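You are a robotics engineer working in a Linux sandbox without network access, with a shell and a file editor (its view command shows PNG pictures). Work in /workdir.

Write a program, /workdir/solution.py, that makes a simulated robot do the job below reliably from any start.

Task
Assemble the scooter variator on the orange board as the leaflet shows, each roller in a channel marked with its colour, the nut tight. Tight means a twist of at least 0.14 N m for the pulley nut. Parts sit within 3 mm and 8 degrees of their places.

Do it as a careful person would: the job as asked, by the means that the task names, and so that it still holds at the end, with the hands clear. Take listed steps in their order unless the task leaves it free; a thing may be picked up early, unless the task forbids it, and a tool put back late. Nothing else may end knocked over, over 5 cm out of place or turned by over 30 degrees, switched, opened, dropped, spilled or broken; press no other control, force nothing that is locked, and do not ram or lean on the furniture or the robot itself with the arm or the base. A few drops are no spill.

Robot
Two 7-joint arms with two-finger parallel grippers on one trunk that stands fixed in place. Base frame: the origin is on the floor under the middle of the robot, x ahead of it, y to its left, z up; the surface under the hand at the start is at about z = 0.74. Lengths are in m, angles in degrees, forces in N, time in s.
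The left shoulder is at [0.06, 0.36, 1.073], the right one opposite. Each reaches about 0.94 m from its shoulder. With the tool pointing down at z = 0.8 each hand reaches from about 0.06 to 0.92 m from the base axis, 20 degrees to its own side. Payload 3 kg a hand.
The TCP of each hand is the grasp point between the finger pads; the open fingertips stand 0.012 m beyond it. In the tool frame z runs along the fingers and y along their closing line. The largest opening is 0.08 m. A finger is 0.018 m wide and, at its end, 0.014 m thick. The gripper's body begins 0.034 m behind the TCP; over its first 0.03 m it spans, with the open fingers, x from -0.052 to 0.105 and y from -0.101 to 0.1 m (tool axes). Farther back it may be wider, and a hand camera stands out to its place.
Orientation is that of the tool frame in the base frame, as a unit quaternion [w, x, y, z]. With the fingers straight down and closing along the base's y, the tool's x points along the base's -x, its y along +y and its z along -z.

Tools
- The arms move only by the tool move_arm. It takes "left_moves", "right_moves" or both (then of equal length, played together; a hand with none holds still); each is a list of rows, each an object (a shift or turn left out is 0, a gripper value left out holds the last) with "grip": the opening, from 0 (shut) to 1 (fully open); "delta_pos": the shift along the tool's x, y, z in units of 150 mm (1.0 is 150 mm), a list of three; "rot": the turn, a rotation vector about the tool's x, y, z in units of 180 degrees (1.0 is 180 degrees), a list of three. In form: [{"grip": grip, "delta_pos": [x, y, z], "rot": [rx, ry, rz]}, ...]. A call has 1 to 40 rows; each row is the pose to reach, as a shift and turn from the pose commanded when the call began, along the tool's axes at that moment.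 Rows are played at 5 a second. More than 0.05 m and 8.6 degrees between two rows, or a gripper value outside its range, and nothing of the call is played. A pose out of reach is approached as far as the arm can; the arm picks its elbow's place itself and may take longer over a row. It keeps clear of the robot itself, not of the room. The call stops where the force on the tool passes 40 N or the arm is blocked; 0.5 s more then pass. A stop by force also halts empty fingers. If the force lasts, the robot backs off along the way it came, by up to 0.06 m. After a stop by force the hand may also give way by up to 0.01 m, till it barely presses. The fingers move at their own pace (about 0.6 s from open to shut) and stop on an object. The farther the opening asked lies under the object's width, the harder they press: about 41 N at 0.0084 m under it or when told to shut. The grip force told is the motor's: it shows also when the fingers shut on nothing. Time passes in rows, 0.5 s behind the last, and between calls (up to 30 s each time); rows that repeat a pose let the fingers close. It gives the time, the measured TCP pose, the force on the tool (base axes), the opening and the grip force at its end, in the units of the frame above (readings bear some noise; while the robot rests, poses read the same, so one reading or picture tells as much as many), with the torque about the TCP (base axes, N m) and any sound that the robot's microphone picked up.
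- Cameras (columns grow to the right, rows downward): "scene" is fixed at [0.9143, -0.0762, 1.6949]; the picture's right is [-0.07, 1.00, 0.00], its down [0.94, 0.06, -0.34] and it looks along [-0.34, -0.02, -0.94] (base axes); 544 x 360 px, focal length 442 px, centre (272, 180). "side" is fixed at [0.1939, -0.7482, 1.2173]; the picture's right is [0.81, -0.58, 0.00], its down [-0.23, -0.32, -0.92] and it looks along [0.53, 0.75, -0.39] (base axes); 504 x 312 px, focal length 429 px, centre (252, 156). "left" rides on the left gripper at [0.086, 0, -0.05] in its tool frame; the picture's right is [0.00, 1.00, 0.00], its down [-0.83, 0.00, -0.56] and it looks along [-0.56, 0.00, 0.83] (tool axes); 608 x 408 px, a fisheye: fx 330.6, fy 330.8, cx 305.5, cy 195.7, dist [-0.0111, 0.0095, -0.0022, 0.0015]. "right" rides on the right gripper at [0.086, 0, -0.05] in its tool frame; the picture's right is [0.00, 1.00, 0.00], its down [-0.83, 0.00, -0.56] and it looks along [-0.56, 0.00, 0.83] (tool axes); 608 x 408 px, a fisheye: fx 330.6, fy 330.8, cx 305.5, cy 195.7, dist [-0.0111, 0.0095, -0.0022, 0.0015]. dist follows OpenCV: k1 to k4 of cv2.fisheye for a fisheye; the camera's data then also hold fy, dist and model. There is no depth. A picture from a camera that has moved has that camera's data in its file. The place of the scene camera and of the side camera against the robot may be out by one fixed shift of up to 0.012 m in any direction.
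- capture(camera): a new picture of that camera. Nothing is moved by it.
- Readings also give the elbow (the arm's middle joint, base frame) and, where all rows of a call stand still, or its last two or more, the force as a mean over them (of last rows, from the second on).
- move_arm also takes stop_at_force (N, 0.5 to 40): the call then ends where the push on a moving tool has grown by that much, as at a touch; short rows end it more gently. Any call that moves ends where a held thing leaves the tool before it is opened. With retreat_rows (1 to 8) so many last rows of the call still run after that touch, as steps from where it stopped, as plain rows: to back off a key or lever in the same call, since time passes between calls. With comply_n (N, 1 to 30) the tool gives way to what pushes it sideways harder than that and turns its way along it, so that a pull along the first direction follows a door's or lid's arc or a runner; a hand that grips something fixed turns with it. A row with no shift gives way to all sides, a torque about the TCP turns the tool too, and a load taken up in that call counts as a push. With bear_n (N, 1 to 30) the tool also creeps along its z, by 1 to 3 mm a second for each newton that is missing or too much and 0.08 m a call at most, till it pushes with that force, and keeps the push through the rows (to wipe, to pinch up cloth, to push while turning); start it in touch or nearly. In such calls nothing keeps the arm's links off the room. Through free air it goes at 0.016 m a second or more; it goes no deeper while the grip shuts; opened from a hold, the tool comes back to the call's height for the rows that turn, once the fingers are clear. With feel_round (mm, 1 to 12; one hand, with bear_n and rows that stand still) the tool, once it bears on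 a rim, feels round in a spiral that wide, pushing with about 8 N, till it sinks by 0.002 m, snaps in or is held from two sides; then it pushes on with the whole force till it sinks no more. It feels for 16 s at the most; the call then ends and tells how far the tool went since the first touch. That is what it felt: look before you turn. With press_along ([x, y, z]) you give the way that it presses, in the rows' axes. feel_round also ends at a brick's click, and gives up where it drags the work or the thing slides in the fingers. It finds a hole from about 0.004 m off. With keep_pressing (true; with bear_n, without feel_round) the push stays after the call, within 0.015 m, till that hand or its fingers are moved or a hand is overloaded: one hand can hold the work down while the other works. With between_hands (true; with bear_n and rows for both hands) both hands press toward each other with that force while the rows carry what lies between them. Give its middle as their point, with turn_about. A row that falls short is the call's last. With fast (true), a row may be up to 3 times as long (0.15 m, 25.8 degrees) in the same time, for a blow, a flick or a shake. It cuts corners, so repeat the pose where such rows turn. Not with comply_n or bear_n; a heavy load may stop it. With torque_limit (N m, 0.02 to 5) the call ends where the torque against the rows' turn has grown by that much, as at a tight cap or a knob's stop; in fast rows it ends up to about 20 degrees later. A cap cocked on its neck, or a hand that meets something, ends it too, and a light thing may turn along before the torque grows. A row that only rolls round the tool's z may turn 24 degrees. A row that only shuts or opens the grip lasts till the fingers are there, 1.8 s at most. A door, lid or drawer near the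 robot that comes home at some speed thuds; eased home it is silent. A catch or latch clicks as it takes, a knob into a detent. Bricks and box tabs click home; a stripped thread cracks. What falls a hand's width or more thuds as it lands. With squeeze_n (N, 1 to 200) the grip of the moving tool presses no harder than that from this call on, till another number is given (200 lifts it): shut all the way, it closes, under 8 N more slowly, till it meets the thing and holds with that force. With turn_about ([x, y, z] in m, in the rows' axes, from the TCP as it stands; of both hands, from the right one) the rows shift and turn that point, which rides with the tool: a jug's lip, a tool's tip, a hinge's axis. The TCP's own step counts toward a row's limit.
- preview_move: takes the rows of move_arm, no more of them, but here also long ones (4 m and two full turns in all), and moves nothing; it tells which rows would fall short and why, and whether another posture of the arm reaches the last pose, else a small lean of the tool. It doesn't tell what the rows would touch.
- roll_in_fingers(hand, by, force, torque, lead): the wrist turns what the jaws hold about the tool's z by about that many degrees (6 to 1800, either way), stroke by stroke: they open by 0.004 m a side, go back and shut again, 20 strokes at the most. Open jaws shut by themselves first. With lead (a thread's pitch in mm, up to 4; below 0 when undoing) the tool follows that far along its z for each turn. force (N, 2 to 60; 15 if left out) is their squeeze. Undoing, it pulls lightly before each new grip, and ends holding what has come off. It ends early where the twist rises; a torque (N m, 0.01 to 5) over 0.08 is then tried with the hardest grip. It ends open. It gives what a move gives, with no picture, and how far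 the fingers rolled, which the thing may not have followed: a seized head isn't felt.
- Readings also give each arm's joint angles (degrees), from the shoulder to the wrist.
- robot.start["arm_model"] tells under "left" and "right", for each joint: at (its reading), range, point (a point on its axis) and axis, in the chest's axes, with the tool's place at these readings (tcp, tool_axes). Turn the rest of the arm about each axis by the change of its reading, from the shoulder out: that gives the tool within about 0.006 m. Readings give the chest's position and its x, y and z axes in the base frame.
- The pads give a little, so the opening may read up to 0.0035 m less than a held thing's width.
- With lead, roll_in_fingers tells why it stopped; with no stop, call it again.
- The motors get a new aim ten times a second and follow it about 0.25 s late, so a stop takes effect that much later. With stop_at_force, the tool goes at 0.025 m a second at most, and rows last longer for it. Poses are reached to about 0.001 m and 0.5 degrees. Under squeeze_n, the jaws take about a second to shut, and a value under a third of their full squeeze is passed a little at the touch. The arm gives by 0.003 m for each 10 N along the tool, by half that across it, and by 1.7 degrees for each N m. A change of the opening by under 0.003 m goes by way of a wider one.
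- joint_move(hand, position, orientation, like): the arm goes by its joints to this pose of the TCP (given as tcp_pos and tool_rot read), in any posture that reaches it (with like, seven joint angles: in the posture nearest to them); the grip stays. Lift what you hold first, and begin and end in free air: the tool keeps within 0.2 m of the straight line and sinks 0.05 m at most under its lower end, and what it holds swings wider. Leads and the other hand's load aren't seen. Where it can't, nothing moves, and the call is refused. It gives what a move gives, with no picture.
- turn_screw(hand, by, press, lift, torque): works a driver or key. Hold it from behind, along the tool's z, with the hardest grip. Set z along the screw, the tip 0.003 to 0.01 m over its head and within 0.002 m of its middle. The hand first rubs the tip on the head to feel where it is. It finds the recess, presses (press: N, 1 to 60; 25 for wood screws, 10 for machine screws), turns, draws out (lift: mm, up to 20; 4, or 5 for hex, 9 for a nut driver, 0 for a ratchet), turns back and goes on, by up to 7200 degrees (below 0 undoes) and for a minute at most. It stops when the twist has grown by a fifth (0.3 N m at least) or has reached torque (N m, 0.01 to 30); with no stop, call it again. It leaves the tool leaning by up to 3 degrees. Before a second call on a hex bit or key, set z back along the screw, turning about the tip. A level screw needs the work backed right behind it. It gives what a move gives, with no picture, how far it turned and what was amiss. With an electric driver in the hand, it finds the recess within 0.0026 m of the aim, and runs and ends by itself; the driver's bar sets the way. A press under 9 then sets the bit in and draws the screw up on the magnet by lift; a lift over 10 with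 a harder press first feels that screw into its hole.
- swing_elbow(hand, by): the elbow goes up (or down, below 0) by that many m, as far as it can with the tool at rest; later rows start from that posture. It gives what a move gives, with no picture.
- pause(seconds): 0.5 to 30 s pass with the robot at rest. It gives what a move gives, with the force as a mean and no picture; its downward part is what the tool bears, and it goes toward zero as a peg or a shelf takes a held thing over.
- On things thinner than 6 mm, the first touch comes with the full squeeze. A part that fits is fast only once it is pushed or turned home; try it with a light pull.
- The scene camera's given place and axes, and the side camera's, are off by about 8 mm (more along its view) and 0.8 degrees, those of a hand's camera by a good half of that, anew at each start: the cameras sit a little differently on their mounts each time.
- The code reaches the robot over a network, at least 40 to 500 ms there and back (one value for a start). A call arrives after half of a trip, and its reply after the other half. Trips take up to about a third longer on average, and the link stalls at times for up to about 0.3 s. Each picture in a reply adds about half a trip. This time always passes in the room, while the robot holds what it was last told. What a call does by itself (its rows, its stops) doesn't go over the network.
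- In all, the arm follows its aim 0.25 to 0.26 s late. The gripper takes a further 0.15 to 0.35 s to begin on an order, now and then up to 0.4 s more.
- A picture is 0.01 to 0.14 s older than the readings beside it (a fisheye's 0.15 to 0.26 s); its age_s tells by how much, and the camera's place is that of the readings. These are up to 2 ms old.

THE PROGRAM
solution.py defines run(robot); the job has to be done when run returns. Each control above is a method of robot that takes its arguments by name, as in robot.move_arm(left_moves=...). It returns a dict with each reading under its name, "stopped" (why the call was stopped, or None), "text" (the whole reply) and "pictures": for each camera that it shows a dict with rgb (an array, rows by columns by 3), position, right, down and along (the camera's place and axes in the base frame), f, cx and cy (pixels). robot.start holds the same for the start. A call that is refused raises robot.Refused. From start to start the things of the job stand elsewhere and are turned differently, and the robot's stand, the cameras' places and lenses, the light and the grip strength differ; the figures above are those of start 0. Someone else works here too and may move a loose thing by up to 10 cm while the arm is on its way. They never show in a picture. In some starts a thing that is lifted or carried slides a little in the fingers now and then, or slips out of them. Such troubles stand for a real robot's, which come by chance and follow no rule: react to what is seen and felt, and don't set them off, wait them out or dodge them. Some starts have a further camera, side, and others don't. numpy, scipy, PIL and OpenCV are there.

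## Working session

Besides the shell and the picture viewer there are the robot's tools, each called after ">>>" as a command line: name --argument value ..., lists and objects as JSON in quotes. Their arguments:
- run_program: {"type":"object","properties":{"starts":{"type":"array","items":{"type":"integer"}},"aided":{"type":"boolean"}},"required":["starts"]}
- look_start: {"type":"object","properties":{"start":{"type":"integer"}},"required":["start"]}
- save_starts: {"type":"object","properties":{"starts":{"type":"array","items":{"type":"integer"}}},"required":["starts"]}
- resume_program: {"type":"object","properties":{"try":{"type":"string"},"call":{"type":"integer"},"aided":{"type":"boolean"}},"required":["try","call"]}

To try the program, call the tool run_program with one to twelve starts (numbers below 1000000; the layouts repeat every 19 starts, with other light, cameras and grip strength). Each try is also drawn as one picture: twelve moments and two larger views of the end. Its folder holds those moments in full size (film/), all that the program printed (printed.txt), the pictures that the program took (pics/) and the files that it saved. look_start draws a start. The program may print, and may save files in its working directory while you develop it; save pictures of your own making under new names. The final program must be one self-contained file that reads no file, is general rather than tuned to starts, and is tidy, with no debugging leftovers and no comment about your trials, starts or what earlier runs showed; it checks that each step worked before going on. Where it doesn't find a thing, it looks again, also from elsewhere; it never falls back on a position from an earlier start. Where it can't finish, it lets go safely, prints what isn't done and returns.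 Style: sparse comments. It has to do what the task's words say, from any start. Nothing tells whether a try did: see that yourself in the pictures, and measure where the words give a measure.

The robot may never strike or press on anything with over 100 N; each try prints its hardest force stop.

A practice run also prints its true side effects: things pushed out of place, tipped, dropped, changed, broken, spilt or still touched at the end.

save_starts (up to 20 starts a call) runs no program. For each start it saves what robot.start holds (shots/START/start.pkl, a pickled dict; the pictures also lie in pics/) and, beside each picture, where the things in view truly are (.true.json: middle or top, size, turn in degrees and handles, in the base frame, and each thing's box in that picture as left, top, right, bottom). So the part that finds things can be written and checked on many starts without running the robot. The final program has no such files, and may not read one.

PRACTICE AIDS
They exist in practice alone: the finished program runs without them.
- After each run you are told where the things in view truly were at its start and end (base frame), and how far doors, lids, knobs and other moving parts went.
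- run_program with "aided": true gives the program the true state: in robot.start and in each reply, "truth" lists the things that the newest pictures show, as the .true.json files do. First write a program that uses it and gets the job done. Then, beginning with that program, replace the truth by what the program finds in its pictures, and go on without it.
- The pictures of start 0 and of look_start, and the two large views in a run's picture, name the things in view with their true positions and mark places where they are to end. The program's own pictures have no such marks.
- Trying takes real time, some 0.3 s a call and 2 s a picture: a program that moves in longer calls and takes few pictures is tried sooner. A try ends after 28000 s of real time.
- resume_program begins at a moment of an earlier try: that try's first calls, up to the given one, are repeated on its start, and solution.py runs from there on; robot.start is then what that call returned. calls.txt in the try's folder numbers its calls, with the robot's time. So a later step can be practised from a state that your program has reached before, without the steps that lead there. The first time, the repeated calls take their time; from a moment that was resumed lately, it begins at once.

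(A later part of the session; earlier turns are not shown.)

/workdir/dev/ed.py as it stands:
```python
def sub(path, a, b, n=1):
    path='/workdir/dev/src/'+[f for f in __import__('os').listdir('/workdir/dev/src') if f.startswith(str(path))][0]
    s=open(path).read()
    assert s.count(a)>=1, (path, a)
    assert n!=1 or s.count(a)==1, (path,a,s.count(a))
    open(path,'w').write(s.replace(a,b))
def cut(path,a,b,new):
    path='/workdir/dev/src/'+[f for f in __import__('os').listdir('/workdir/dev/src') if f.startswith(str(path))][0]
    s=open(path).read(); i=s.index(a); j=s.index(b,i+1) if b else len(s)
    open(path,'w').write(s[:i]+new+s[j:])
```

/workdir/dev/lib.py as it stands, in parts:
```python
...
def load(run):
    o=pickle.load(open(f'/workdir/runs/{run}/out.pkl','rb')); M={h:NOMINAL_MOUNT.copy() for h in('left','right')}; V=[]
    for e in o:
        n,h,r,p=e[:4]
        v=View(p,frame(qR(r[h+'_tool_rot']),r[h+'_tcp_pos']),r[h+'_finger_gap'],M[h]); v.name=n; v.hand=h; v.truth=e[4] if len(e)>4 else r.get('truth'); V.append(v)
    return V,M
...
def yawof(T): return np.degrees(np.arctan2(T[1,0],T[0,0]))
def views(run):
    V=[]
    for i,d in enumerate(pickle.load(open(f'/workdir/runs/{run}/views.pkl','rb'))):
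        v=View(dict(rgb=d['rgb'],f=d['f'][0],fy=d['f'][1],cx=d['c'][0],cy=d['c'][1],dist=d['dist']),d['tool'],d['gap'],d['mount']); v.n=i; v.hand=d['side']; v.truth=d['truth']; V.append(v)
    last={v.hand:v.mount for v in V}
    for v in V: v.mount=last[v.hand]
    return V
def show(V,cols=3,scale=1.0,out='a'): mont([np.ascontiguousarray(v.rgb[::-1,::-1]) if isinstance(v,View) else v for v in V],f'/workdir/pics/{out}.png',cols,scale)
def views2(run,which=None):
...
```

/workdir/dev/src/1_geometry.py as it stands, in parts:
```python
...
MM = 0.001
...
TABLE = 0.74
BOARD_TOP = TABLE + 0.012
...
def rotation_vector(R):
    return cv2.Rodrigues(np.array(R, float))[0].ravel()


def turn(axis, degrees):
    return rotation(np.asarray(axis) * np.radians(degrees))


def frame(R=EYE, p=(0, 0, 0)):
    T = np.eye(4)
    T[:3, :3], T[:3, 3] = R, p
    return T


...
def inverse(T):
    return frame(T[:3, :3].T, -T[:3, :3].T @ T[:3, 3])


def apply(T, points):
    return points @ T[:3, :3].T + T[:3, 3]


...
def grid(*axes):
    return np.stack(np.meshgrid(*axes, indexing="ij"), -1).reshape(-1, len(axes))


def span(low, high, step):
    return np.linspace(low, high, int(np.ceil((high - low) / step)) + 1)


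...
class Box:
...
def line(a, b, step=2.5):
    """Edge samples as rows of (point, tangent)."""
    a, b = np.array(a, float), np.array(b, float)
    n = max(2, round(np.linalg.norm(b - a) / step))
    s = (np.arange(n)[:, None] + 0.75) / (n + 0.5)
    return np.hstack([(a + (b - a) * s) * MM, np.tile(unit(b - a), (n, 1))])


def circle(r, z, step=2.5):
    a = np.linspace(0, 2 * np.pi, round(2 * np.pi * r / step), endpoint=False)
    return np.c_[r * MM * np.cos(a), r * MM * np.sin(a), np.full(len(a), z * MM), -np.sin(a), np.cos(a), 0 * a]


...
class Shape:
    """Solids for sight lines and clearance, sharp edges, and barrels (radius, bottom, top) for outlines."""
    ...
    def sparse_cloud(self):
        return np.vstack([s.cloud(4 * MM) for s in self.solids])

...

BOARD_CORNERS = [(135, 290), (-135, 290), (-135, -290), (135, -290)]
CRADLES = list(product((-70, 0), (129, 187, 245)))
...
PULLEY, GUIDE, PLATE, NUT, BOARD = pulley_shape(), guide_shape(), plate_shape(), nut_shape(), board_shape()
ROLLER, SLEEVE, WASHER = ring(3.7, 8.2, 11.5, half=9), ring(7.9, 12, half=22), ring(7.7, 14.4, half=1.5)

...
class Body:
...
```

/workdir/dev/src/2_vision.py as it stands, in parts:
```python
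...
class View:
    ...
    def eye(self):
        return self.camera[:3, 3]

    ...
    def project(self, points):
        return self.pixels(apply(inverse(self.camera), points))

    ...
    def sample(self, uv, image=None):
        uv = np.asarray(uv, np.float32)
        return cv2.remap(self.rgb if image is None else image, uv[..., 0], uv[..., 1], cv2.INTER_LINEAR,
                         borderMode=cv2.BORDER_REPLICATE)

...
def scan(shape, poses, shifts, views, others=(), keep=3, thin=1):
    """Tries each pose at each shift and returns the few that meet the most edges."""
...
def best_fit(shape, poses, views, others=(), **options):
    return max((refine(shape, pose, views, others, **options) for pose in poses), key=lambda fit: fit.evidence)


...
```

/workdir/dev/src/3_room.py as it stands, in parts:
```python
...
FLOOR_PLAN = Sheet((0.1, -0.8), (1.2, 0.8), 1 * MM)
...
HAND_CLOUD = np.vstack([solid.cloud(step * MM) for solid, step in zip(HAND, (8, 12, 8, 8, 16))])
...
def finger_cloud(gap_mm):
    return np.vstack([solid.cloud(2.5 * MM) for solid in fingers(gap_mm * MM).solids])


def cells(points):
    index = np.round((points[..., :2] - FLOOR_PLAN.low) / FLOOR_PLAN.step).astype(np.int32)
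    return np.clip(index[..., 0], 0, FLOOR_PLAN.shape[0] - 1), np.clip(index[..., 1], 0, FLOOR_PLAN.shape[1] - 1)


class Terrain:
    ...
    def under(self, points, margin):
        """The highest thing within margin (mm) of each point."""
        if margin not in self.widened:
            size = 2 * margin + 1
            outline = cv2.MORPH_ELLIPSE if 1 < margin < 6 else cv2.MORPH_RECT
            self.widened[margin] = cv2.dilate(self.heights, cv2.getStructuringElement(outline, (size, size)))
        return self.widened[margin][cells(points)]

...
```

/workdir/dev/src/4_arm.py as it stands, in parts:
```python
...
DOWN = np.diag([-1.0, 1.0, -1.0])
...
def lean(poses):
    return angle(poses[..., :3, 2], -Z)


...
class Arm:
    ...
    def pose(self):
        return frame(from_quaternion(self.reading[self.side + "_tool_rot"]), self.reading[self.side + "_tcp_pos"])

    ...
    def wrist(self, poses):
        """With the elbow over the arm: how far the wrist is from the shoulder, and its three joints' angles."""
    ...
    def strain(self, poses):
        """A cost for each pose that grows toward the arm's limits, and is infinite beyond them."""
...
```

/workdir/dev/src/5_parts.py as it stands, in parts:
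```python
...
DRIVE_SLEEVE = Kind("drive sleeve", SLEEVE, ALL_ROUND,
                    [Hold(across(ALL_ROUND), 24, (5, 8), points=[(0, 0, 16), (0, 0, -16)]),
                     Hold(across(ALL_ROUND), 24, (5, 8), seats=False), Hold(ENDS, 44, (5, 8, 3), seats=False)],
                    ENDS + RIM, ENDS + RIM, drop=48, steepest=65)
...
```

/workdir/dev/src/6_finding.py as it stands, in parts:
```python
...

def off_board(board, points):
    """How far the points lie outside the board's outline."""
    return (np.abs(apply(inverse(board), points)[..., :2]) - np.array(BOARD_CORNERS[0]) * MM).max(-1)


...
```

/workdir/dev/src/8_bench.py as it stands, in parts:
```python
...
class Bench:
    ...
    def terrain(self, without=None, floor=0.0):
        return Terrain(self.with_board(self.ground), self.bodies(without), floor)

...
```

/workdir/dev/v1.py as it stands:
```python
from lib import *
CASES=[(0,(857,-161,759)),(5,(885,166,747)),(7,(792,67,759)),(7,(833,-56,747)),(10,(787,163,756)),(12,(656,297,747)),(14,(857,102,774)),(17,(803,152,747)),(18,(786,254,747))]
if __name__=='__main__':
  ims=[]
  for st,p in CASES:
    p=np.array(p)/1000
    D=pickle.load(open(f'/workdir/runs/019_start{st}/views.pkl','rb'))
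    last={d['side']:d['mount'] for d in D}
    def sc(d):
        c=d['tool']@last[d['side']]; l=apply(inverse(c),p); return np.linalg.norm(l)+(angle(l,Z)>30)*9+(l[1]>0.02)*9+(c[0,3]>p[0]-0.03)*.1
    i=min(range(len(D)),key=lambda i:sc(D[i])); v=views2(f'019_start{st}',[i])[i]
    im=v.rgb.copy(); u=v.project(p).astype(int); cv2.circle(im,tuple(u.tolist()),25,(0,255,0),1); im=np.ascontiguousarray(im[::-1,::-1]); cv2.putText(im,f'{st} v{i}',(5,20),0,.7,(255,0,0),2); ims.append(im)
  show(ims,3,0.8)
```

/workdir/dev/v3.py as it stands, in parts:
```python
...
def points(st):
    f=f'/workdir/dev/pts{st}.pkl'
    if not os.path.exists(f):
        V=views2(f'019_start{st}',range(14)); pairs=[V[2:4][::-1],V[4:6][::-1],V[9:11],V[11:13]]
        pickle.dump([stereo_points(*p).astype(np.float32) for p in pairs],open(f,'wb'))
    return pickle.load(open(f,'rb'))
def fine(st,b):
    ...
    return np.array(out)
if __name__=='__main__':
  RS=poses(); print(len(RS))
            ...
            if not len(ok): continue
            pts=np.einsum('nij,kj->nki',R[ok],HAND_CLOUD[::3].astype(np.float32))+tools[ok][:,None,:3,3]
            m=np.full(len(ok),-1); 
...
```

```bash
cd /workdir/dev; cat > v4.py <<'E'
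from v3 import *
from scipy import ndimage
class Space:
    def __init__(s,T,c,step=.002,R=.16):
        s.low=np.array([c[0]-R,c[1]-R,TABLE-.011]); s.step=step; n=int(2*R/step)
        xy=grid(s.low[0]+np.arange(n)*step,s.low[1]+np.arange(n)*step); h=T.under(xy,0).reshape(n,n)
        occ=h[...,None]>s.low[2]+np.arange(110)*step
        s.d=((ndimage.distance_transform_edt(~occ)-ndimage.distance_transform_edt(occ)+np.where(occ,.5,-.5))*step).astype(np.float32)
    def at(s,p):
        i=np.round((p-s.low)/s.step).astype(np.int32); i=np.clip(i,0,np.array(s.d.shape)-1); return s.d[i[...,0],i[...,1],i[...,2]]
from scipy.spatial.transform import Rotation as Rot
HC=HAND_CLOUD[HAND_CLOUD[:,2]>-.2].astype(np.float32)
FC=finger_cloud(0); FC=FC[FC[:,1]>=0]; FC=FC[::3].astype(np.float32)
def score(x,a,part,S,T,maxoff,maxroll,pc):
    R=(Rot.from_rotvec(np.c_[x[:,:2],0*x[:,0]]).as_matrix()@Rot.from_rotvec(x[:,2:3]*Z).as_matrix()@DOWN).astype(np.float32)
    loc=np.einsum('kj,nji->nki',pc,R)
    off=np.c_[np.clip(x[:,3],-1,1)*.007,np.clip(x[:,4],-1,1)*maxoff,.012-loc[...,2].min(1)-(.005+np.clip(x[:,5],0,1)*.012)]
    p=part.place-np.einsum('nij,nj->ni',R,off); tools=np.tile(np.eye(4),(len(R),1,1)); tools[:,:3,:3]=R; tools[:,:3,3]=p
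    half=np.abs(loc[...,1]+off[:,None,1]).max(1)+.003
    def world(c): return (np.einsum('nij,kj->nki',R,c)+p[:,None]).astype(np.float32)
    body=S.at(world(HC)).min(1)
    tips=np.min([ (lambda w:(w[...,2]-T.under(w,1)).min(1))(world(FC*(1,s,1))+(R[:,:,1]*(s*h)[:,None])[:,None]) for s in(1,-1) for h in(half,half/2+.003,half*0+.006)],0)
    st=a.strain(tools); stretch=a.wrist(tools)[0]
    sc=np.minimum(body,.012)-3*np.maximum(.0006-tips,0)-np.where(np.isfinite(st),0,.02+np.maximum(stretch-.708,0))-np.maximum(np.abs(R[:,2,1])-maxroll,0)*.3-np.maximum(half-.04,0)*3-np.abs(off[:,1])*.02
    return sc,tools,body,tips,off
if __name__=='__main__':
  for st,p in CASES[:5]+CASES[5:6]+CASES[7:]:
    b=world(st); b.ground,info=fine(st,b); b.loose=[q for q in b.loose if 'roller' not in q.kind.name and (q.kind is not DRIVE_SLEEVE or p[2] in(756,774))]
    part=min(b.loose,key=lambda q:np.linalg.norm(q.place*1000-p)); T=b.terrain(without=part); S=Space(T,part.place)
    a=min(b.arms,key=lambda a:np.linalg.norm(a.shoulder-part.place)); pc=(part.shape.sparse_cloud@part.pose[:3,:3].T).astype(np.float32)[::3]
    print(st,p)
    for maxoff,maxroll in ((0,.2),(0,.4),(.028,.2),(.028,.4)):
        rng=np.random.default_rng(0); x=rng.uniform((-.6,-.6,-np.pi,-1,-1,0),(.6,.6,np.pi,1,1,1),(2500,6))
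        for it in range(9):
            sc,tools,body,tips,off=score(x,a,part,S,T,maxoff,maxroll,pc); o=np.argsort(-sc)[:40]
            k=o[0]; t=tools[k]; res=f'body {body[k]*1000:.1f} tips {tips[k]*1000:.1f} sc {sc[k]*1000:.1f} off {off[k]*1000} lean {lean(t):.0f} z {t[:3,2]} roll {t[2,1]:.2f} cam {yawof(t):.0f} str {a.wrist(t)[0]:.3f}'
            x=np.vstack([x[o],np.repeat(x[o],15,0)+rng.normal(0,1,(600,6))*np.array([.1,.1,.15,.5,.4,.3])*.8**it])
        print('   ',maxoff,maxroll,res,flush=True)
E
time python3 v4.py
```

```text
0 (857, -161, 759)
    0 0.2 body 4.7 tips 5.6 sc 4.7 off [-7.    0.   15.88] lean 12 z [ 0.17  0.11 -0.98] roll -0.19 cam -39 str 0.706
    0 0.4 body 13.0 tips 1.4 sc 12.0 off [ 6.77  0.   17.93] lean 25 z [ 0.13  0.41 -0.9 ] roll 0.39 cam -174 str 0.708
    0.028 0.2 body 10.7 tips 1.0 sc 10.2 off [ -7.   -21.74  16.79] lean 18 z [ 0.29  0.12 -0.95] roll -0.15 cam -7 str 0.682
    0.028 0.4 body 13.0 tips 1.3 sc 12.0 off [ 7.    0.5  17.87] lean 25 z [ 0.13  0.4  -0.91] roll 0.38 cam -174 str 0.708
5 (885, 166, 747)
    0 0.2 body -15.2 tips 1.4 sc -15.2 off [-7.    0.   17.22] lean 52 z [ 0.61  0.51 -0.61] roll -0.10 cam 28 str 0.708
    0 0.4 body -15.2 tips 1.0 sc -15.2 off [-7.   -0.   17.22] lean 53 z [ 0.61  0.51 -0.61] roll -0.08 cam 31 str 0.708
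    0.028 0.2 body -18.9 tips 1.6 sc -18.9 off [-7.    0.75 17.41] lean 51 z [ 0.61  0.48 -0.63] roll -0.09 cam 28 str 0.705
    0.028 0.4 body -21.0 tips 0.8 sc -21.0 off [ 7.   -2.24 17.74] lean 42 z [ 0.55  0.38 -0.75] roll 0.35 cam 174 str 0.704
7 (792, 67, 759)
    0 0.2 body 7.2 tips 6.4 sc 7.2 off [-4.77  0.   17.24] lean 22 z [-0.09 -0.36 -0.93] roll -0.17 cam -134 str 0.701
    0 0.4 body 9.8 tips 2.4 sc 9.8 off [-5.4   0.   17.87] lean 35 z [-0.08 -0.56 -0.82] roll -0.31 cam -136 str 0.693
    0.028 0.2 body 7.2 tips 6.0 sc 7.2 off [-6.52  3.57 16.53] lean 23 z [-0.11 -0.37 -0.92] roll -0.18 cam -136 str 0.706
    0.028 0.4 body 12.4 tips 1.0 sc 11.6 off [-6.17 20.96 17.81] lean 34 z [-0.07 -0.56 -0.83] roll -0.37 cam -144 str 0.705
7 (833, -56, 747)
    0 0.2 body 15.1 tips 7.0 sc 12.0 off [ 4.11 -0.   16.72] lean 16 z [ 0.25  0.14 -0.96] roll 0.14 cam 178 str 0.700
    0 0.4 body 15.1 tips 6.7 sc 12.0 off [ 4.27  0.   16.75] lean 17 z [ 0.24  0.16 -0.96] roll 0.16 cam 178 str 0.701
    0.028 0.2 body 15.1 tips 5.6 sc 12.0 off [ 6.38  0.01 15.44] lean 18 z [ 0.26  0.16 -0.95] roll 0.17 cam 177 str 0.699
    0.028 0.4 body 13.0 tips 3.6 sc 12.0 off [-1.76 -0.   14.02] lean 16 z [ 0.25  0.11 -0.96] roll 0.12 cam 178 str 0.698
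10 (787, 163, 756)
    0 0.2 body 13.4 tips 17.7 sc 12.0 off [-0.07 -0.   20.68] lean 16 z [ 0.21 -0.19 -0.96] roll -0.14 cam 167 str 0.625
    0 0.4 body 13.4 tips 8.3 sc 12.0 off [ 4.35  0.   26.17] lean 22 z [ 0.37 -0.1  -0.93] roll 0.16 cam 11 str 0.596
    0.028 0.2 body 13.4 tips 18.5 sc 12.0 off [ 7.    0.   22.31] lean 11 z [ 0.16 -0.09 -0.98] roll -0.05 cam 167 str 0.642
    0.028 0.4 body 17.9 tips 26.5 sc 12.0 off [ 7.   -0.   25.66] lean 21 z [ 0.34 -0.13 -0.93] roll -0.05 cam 166 str 0.608
12 (656, 297, 747)
    0 0.2 body 25.0 tips 2.3 sc 12.0 off [-7.    0.   17.61] lean 24 z [ 0.23  0.34 -0.91] roll 0.13 cam 76 str 0.507
    0 0.4 body 25.0 tips 5.0 sc 12.0 off [-7.    0.   17.68] lean 25 z [ 0.16  0.39 -0.9 ] roll 0.07 cam 78 str 0.519
    0.028 0.2 body 17.1 tips 7.5 sc 12.0 off [-7.    0.   18.06] lean 28 z [ 0.23  0.41 -0.88] roll 0.17 cam 84 str 0.512
    0.028 0.4 body 17.0 tips 2.8 sc 12.0 off [-7.    0.   10.06] lean 24 z [ 0.08  0.39 -0.92] roll -0.02 cam 76 str 0.534
17 (803, 152, 747)
    0 0.2 body 1.0 tips 5.7 sc 1.0 off [-7.  -0.  16.3] lean 12 z [ 0.18 -0.11 -0.98] roll -0.20 cam -97 str 0.653
    0 0.4 body 1.0 tips 5.8 sc 1.0 off [-7.    0.   16.26] lean 12 z [ 0.18 -0.11 -0.98] roll -0.19 cam -97 str 0.653
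    0.028 0.2 body -1.0 tips 4.9 sc -1.0 off [-6.98 -0.   14.23] lean 11 z [ 0.14 -0.13 -0.98] roll -0.15 cam -99 str 0.660
    0.028 0.4 body 1.0 tips 5.2 sc 0.9 off [-7.   -2.79 16.15] lean 11 z [ 0.17 -0.11 -0.98] roll -0.18 cam -97 str 0.653
18 (786, 254, 747)
    0 0.2 body 9.0 tips 0.8 sc 9.0 off [-7.    0.   16.13] lean 11 z [-0.14  0.13 -0.98] roll 0.16 cam -100 str 0.690
    0 0.4 body 9.0 tips 0.8 sc 9.0 off [-6.21 -0.   15.98] lean 12 z [-0.16  0.14 -0.98] roll 0.18 cam -100 str 0.694
    0.028 0.2 body 11.2 tips 0.9 sc 10.7 off [ -7.   -21.61  16.23] lean 11 z [-0.11  0.16 -0.98] roll 0.14 cam -102 str 0.662
    0.028 0.4 body 11.8 tips 0.4 sc 10.8 off [ -7.   -26.83  16.39] lean 12 z [-0.13  0.17 -0.98] roll 0.16 cam -103 str 0.661
real	8m23.900s
user	7m45.385s
sys	0m23.331s
```

```bash
cd /workdir/dev
cat > v5.py <<'E'
from v3 import *
def leaf(w,h): return Shape([Box((0,3),(-w/2,w/2),(0,h))],[line((0,-w/2,0),(0,w/2,0),8),line((0,-w/2,h),(0,w/2,h),8),line((0,-w/2,0),(0,-w/2,h),8),line((0,w/2,0),(0,w/2,h),8)])
ims=[]
for st in (0,5,17):
    b=world(st); g,(x,yc)=fine(st,b); V=views2(f'019_start{st}',range(14))[:14]
    P=frame(turn(Z,-np.degrees(x[1]))@turn(Y,30.5),(x[0]+x[1]*yc,yc,TABLE))
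    # ortho view on plane
    for v in (V[4],V[6],V[13]):
        u,w=np.mgrid[340:-30:-1,260:-260:-1]; pts=apply(P,np.c_[0*u.ravel(),w.ravel(),u.ravel()]*MM).reshape(*u.shape,3)
        im=v.sample(v.project(pts)).copy(); cv2.rectangle(im,(50,43),(470,340),(0,255,0),1); ims.append(im)
show(ims,3,1)
E
python3 v5.py
```

```text
(no output)
```

View /workdir/pics/a.png

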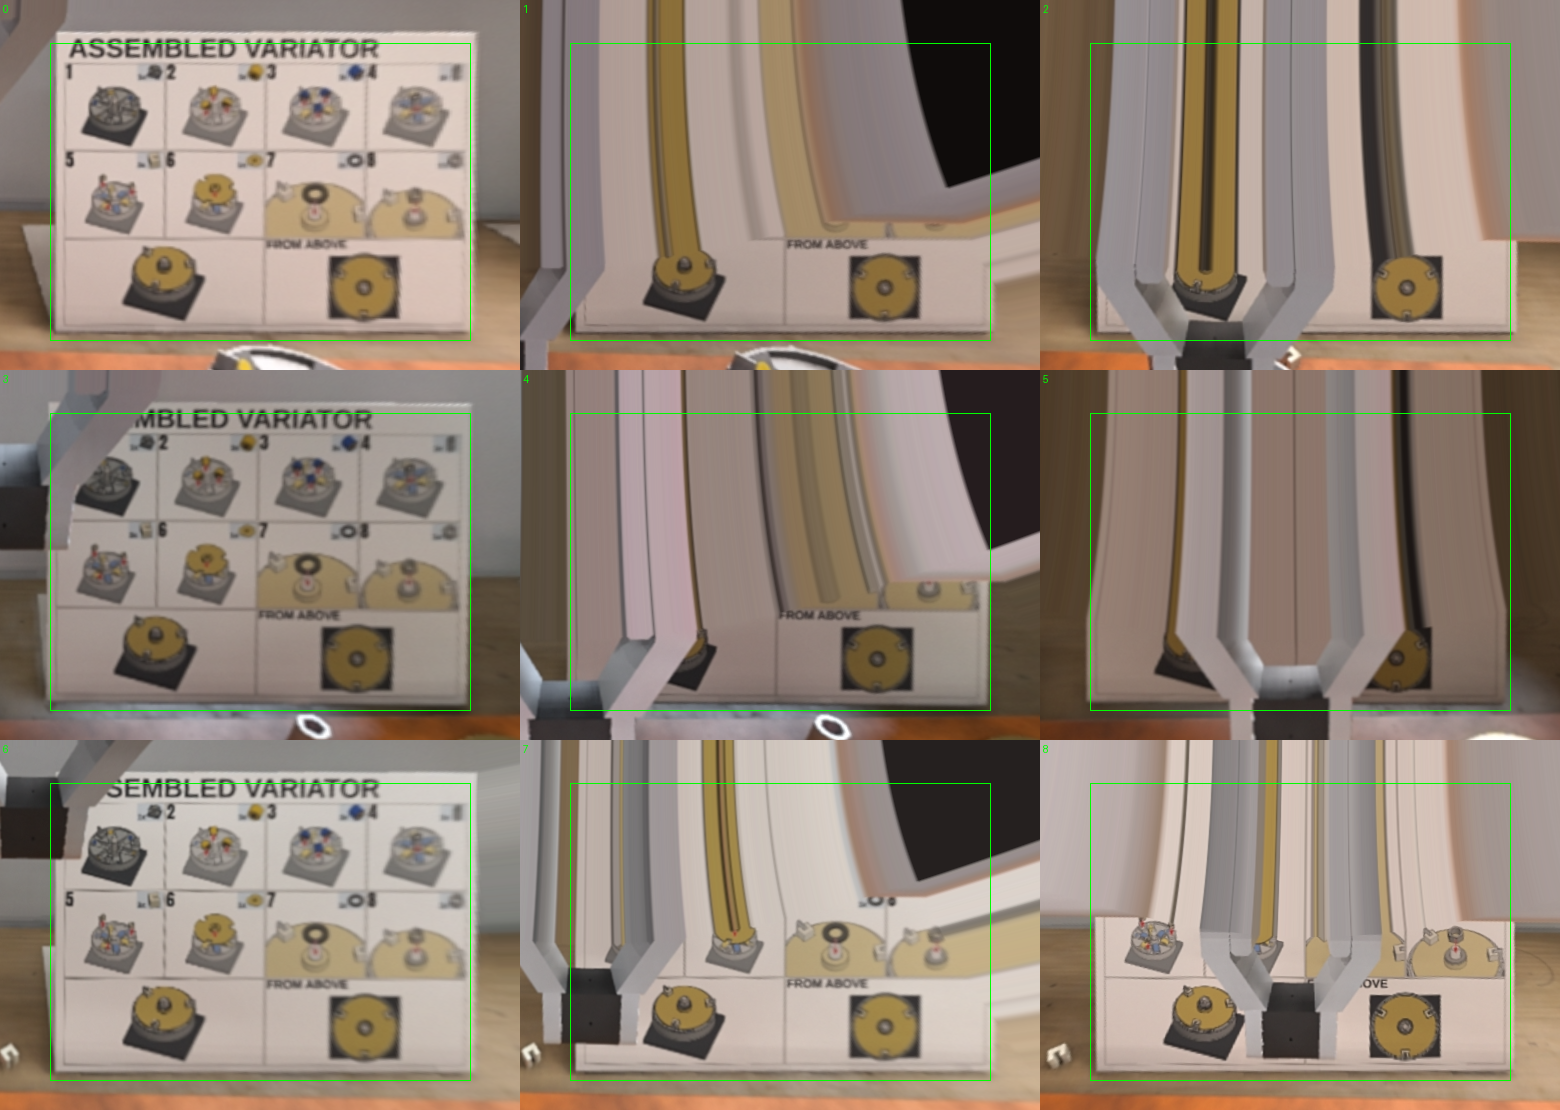

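```bash
cd /workdir/dev; python3 - <<'E'
from ed import *
sub(1,'''BOARD_CORNERS = [''','''def leaflet_shape():
    """The origin is in the middle of the foot; z runs up the sheet, which leans back."""
    rules = [line((0, -210, z), (0, 210, z), 10) for z in (8, 102, 189, 276, 308)]
    rules += [line((0, y, z), (0, y, 276), 8) for y, z in ((-210, 8), (-101, 102), (0, 16), (101, 102), (210, 8))]
    return Shape([Box((0, 3), (-210, 210), (0, 308))], rules)


BOARD_CORNERS = [''')
sub(1,'''ROLLER, SLEEVE, WASHER = ring''','''LEAFLET, LEAFLET_LEAN = leaflet_shape(), 30.5
ROLLER, SLEEVE, WASHER = ring''')
sub(6,'''def off_board(''','''def find_leaflet(views, board, others):
    poses = [board @ frame(turn(Z, yaw) @ turn(Y, LEAFLET_LEAN), (0.165, y, TABLE - BOARD_TOP))
             for y in span(-0.11, 0.11, 0.01) for yaw in (-3, 0, 3)]
    starts = scan(LEAFLET, poses, grid(span(-0.03, 0.03, 2 * MM), span(-4 * MM, 4 * MM, 2 * MM), [0]), views, others, keep=5)
    return best_fit(LEAFLET, starts, views, others, widths=(6, 4, 2.5, 1.5), spread=np.array([0.01, 0.01, 1e-4, 1e-4, 0.003, 0.1]))


def off_board(''')
E
cat > v6.py <<'E'
from v3 import *
for st in (0,5,7,10,12,13,14,17,18):
    V=views2(f'019_start{st}',range(14))[:14]; D=pickle.load(open(f'/workdir/runs/019_start{st}/views.pkl','rb'))[-1]
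    t=time.time(); f=find_leaflet(V,D['board'],[Body(PULLEY,D['pulley'])]); print(st,f.quality,f.count,(inverse(D['board'])@f.pose)[:3,3]*1000,np.degrees(rotation_vector(f.pose[:3,:3])),round(time.time()-t,1),flush=True)
    pickle.dump(f.pose,open(f'leaf{st}.pkl','wb'))
E
python3 v6.py
```

```text
0 0.687417202507354 1839 [166.81 -79.8  -11.95] [-0.48 30.23  1.75] 4.3
5 0.6307021959912242 1908 [151.49  -3.04 -12.13] [ 0.29 30.71 -1.07] 3.7
7 0.6303083753403156 2023 [166.54   0.51 -12.06] [-0.12 30.26  0.4 ] 4.7
10 0.6096181860933564 2149 [172.2   29.29 -11.99] [ 0.29 30.16 -1.03] 5.3
12 0.6977779411993483 2043 [150.95 -66.13 -11.99] [ 0.2  30.51 -0.72] 4.8
13 0.6688436226499895 1887 [176.84 -39.75 -11.98] [-0.06 30.46  0.26] 4.7
14 0.5525955878408896 1880 [176.09  10.8  -11.92] [ 0.04 30.12 -0.14] 4.6
17 0.6763276941939103 2181 [157.59   0.07 -12.  ] [-0.27 30.27  0.96] 4.6
18 0.6468616763776645 2134 [167.87 -31.58 -11.99] [ 0.34 30.45 -1.23] 4.8
```

```bash
cd /workdir/dev; cat > v7.py <<'E'
from v3 import *
def bg(Ps,pulley,leaf):
    coarse=4
    shape=-(-np.array(FLOOR_PLAN.shape)//coarse); layers=[]
    for P in Ps:
        P=P[(np.abs(P[:,2]-.88)<.16)]
        l=apply(inverse(leaf),P); P=P[(l[:,0]<-.02)|(np.abs(l[:,1])>.225)]
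        P=P[(np.linalg.norm(P[:,:2]-pulley[:2,3],axis=1)>.085)|(P[:,2]>pulley[2,3]+.12)]
        idx=np.ravel_multi_index([k//coarse for k in cells(P)],shape); z=P[:,2].astype(float)-TABLE
        n,s,q=(np.bincount(idx,w,shape.prod()).reshape(shape) for w in(None,z,z*z))
        m=s/np.maximum(n,1); top=m+np.sqrt(np.maximum(q/np.maximum(n,1)-m*m,0))
        layers.append(cv2.medianBlur((top*(n>2)).astype(np.float32),3))
    return layers
ims=[]
for st in (5,17,18):
    b=world(st); L=pickle.load(open(f'leaf{st}.pkl','rb')); B=b.board[:3,3]
    lay=bg(points(st),b.pulley,L); i0=int((B[0]+.02-.1)/.004); j0=int((B[1]+.15+.8)/.004)
    for h in lay[:2]+[np.max(lay,0)]:
        h=h[i0:i0+75,j0:j0+90]; im=cv2.applyColorMap(np.clip((h+.01)/.17*255,0,255).astype(np.uint8),cv2.COLORMAP_TURBO)[...,::-1].copy(); im[h==0]=0; im=cv2.resize(im,None,fx=4,fy=4,interpolation=0)
        def px(p): return (int((p[1]+.8)*1000-j0*4),int((p[0]-.1)*1000-i0*4))
        for s_,p in CASES:
            if s_==st: cv2.circle(im,px(np.array(p)/1000),8,(255,255,255),1)
        cv2.polylines(im,[np.array([px(p) for p in apply(L,np.array([[0,0,0],[0,.21,0],[0,.21,.3]]))])],False,(255,255,255))
        ims.append(np.ascontiguousarray(im[::-1,::-1]))
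    V=views2(f'019_start{st}',[2,3]); ims.append(cv2.resize(np.ascontiguousarray(V[3].rgb[::-1,::-1][:300,200:560]),(360,300)))
show(ims,4,1)
E
python3 v7.py
```

```text
(no output)
```

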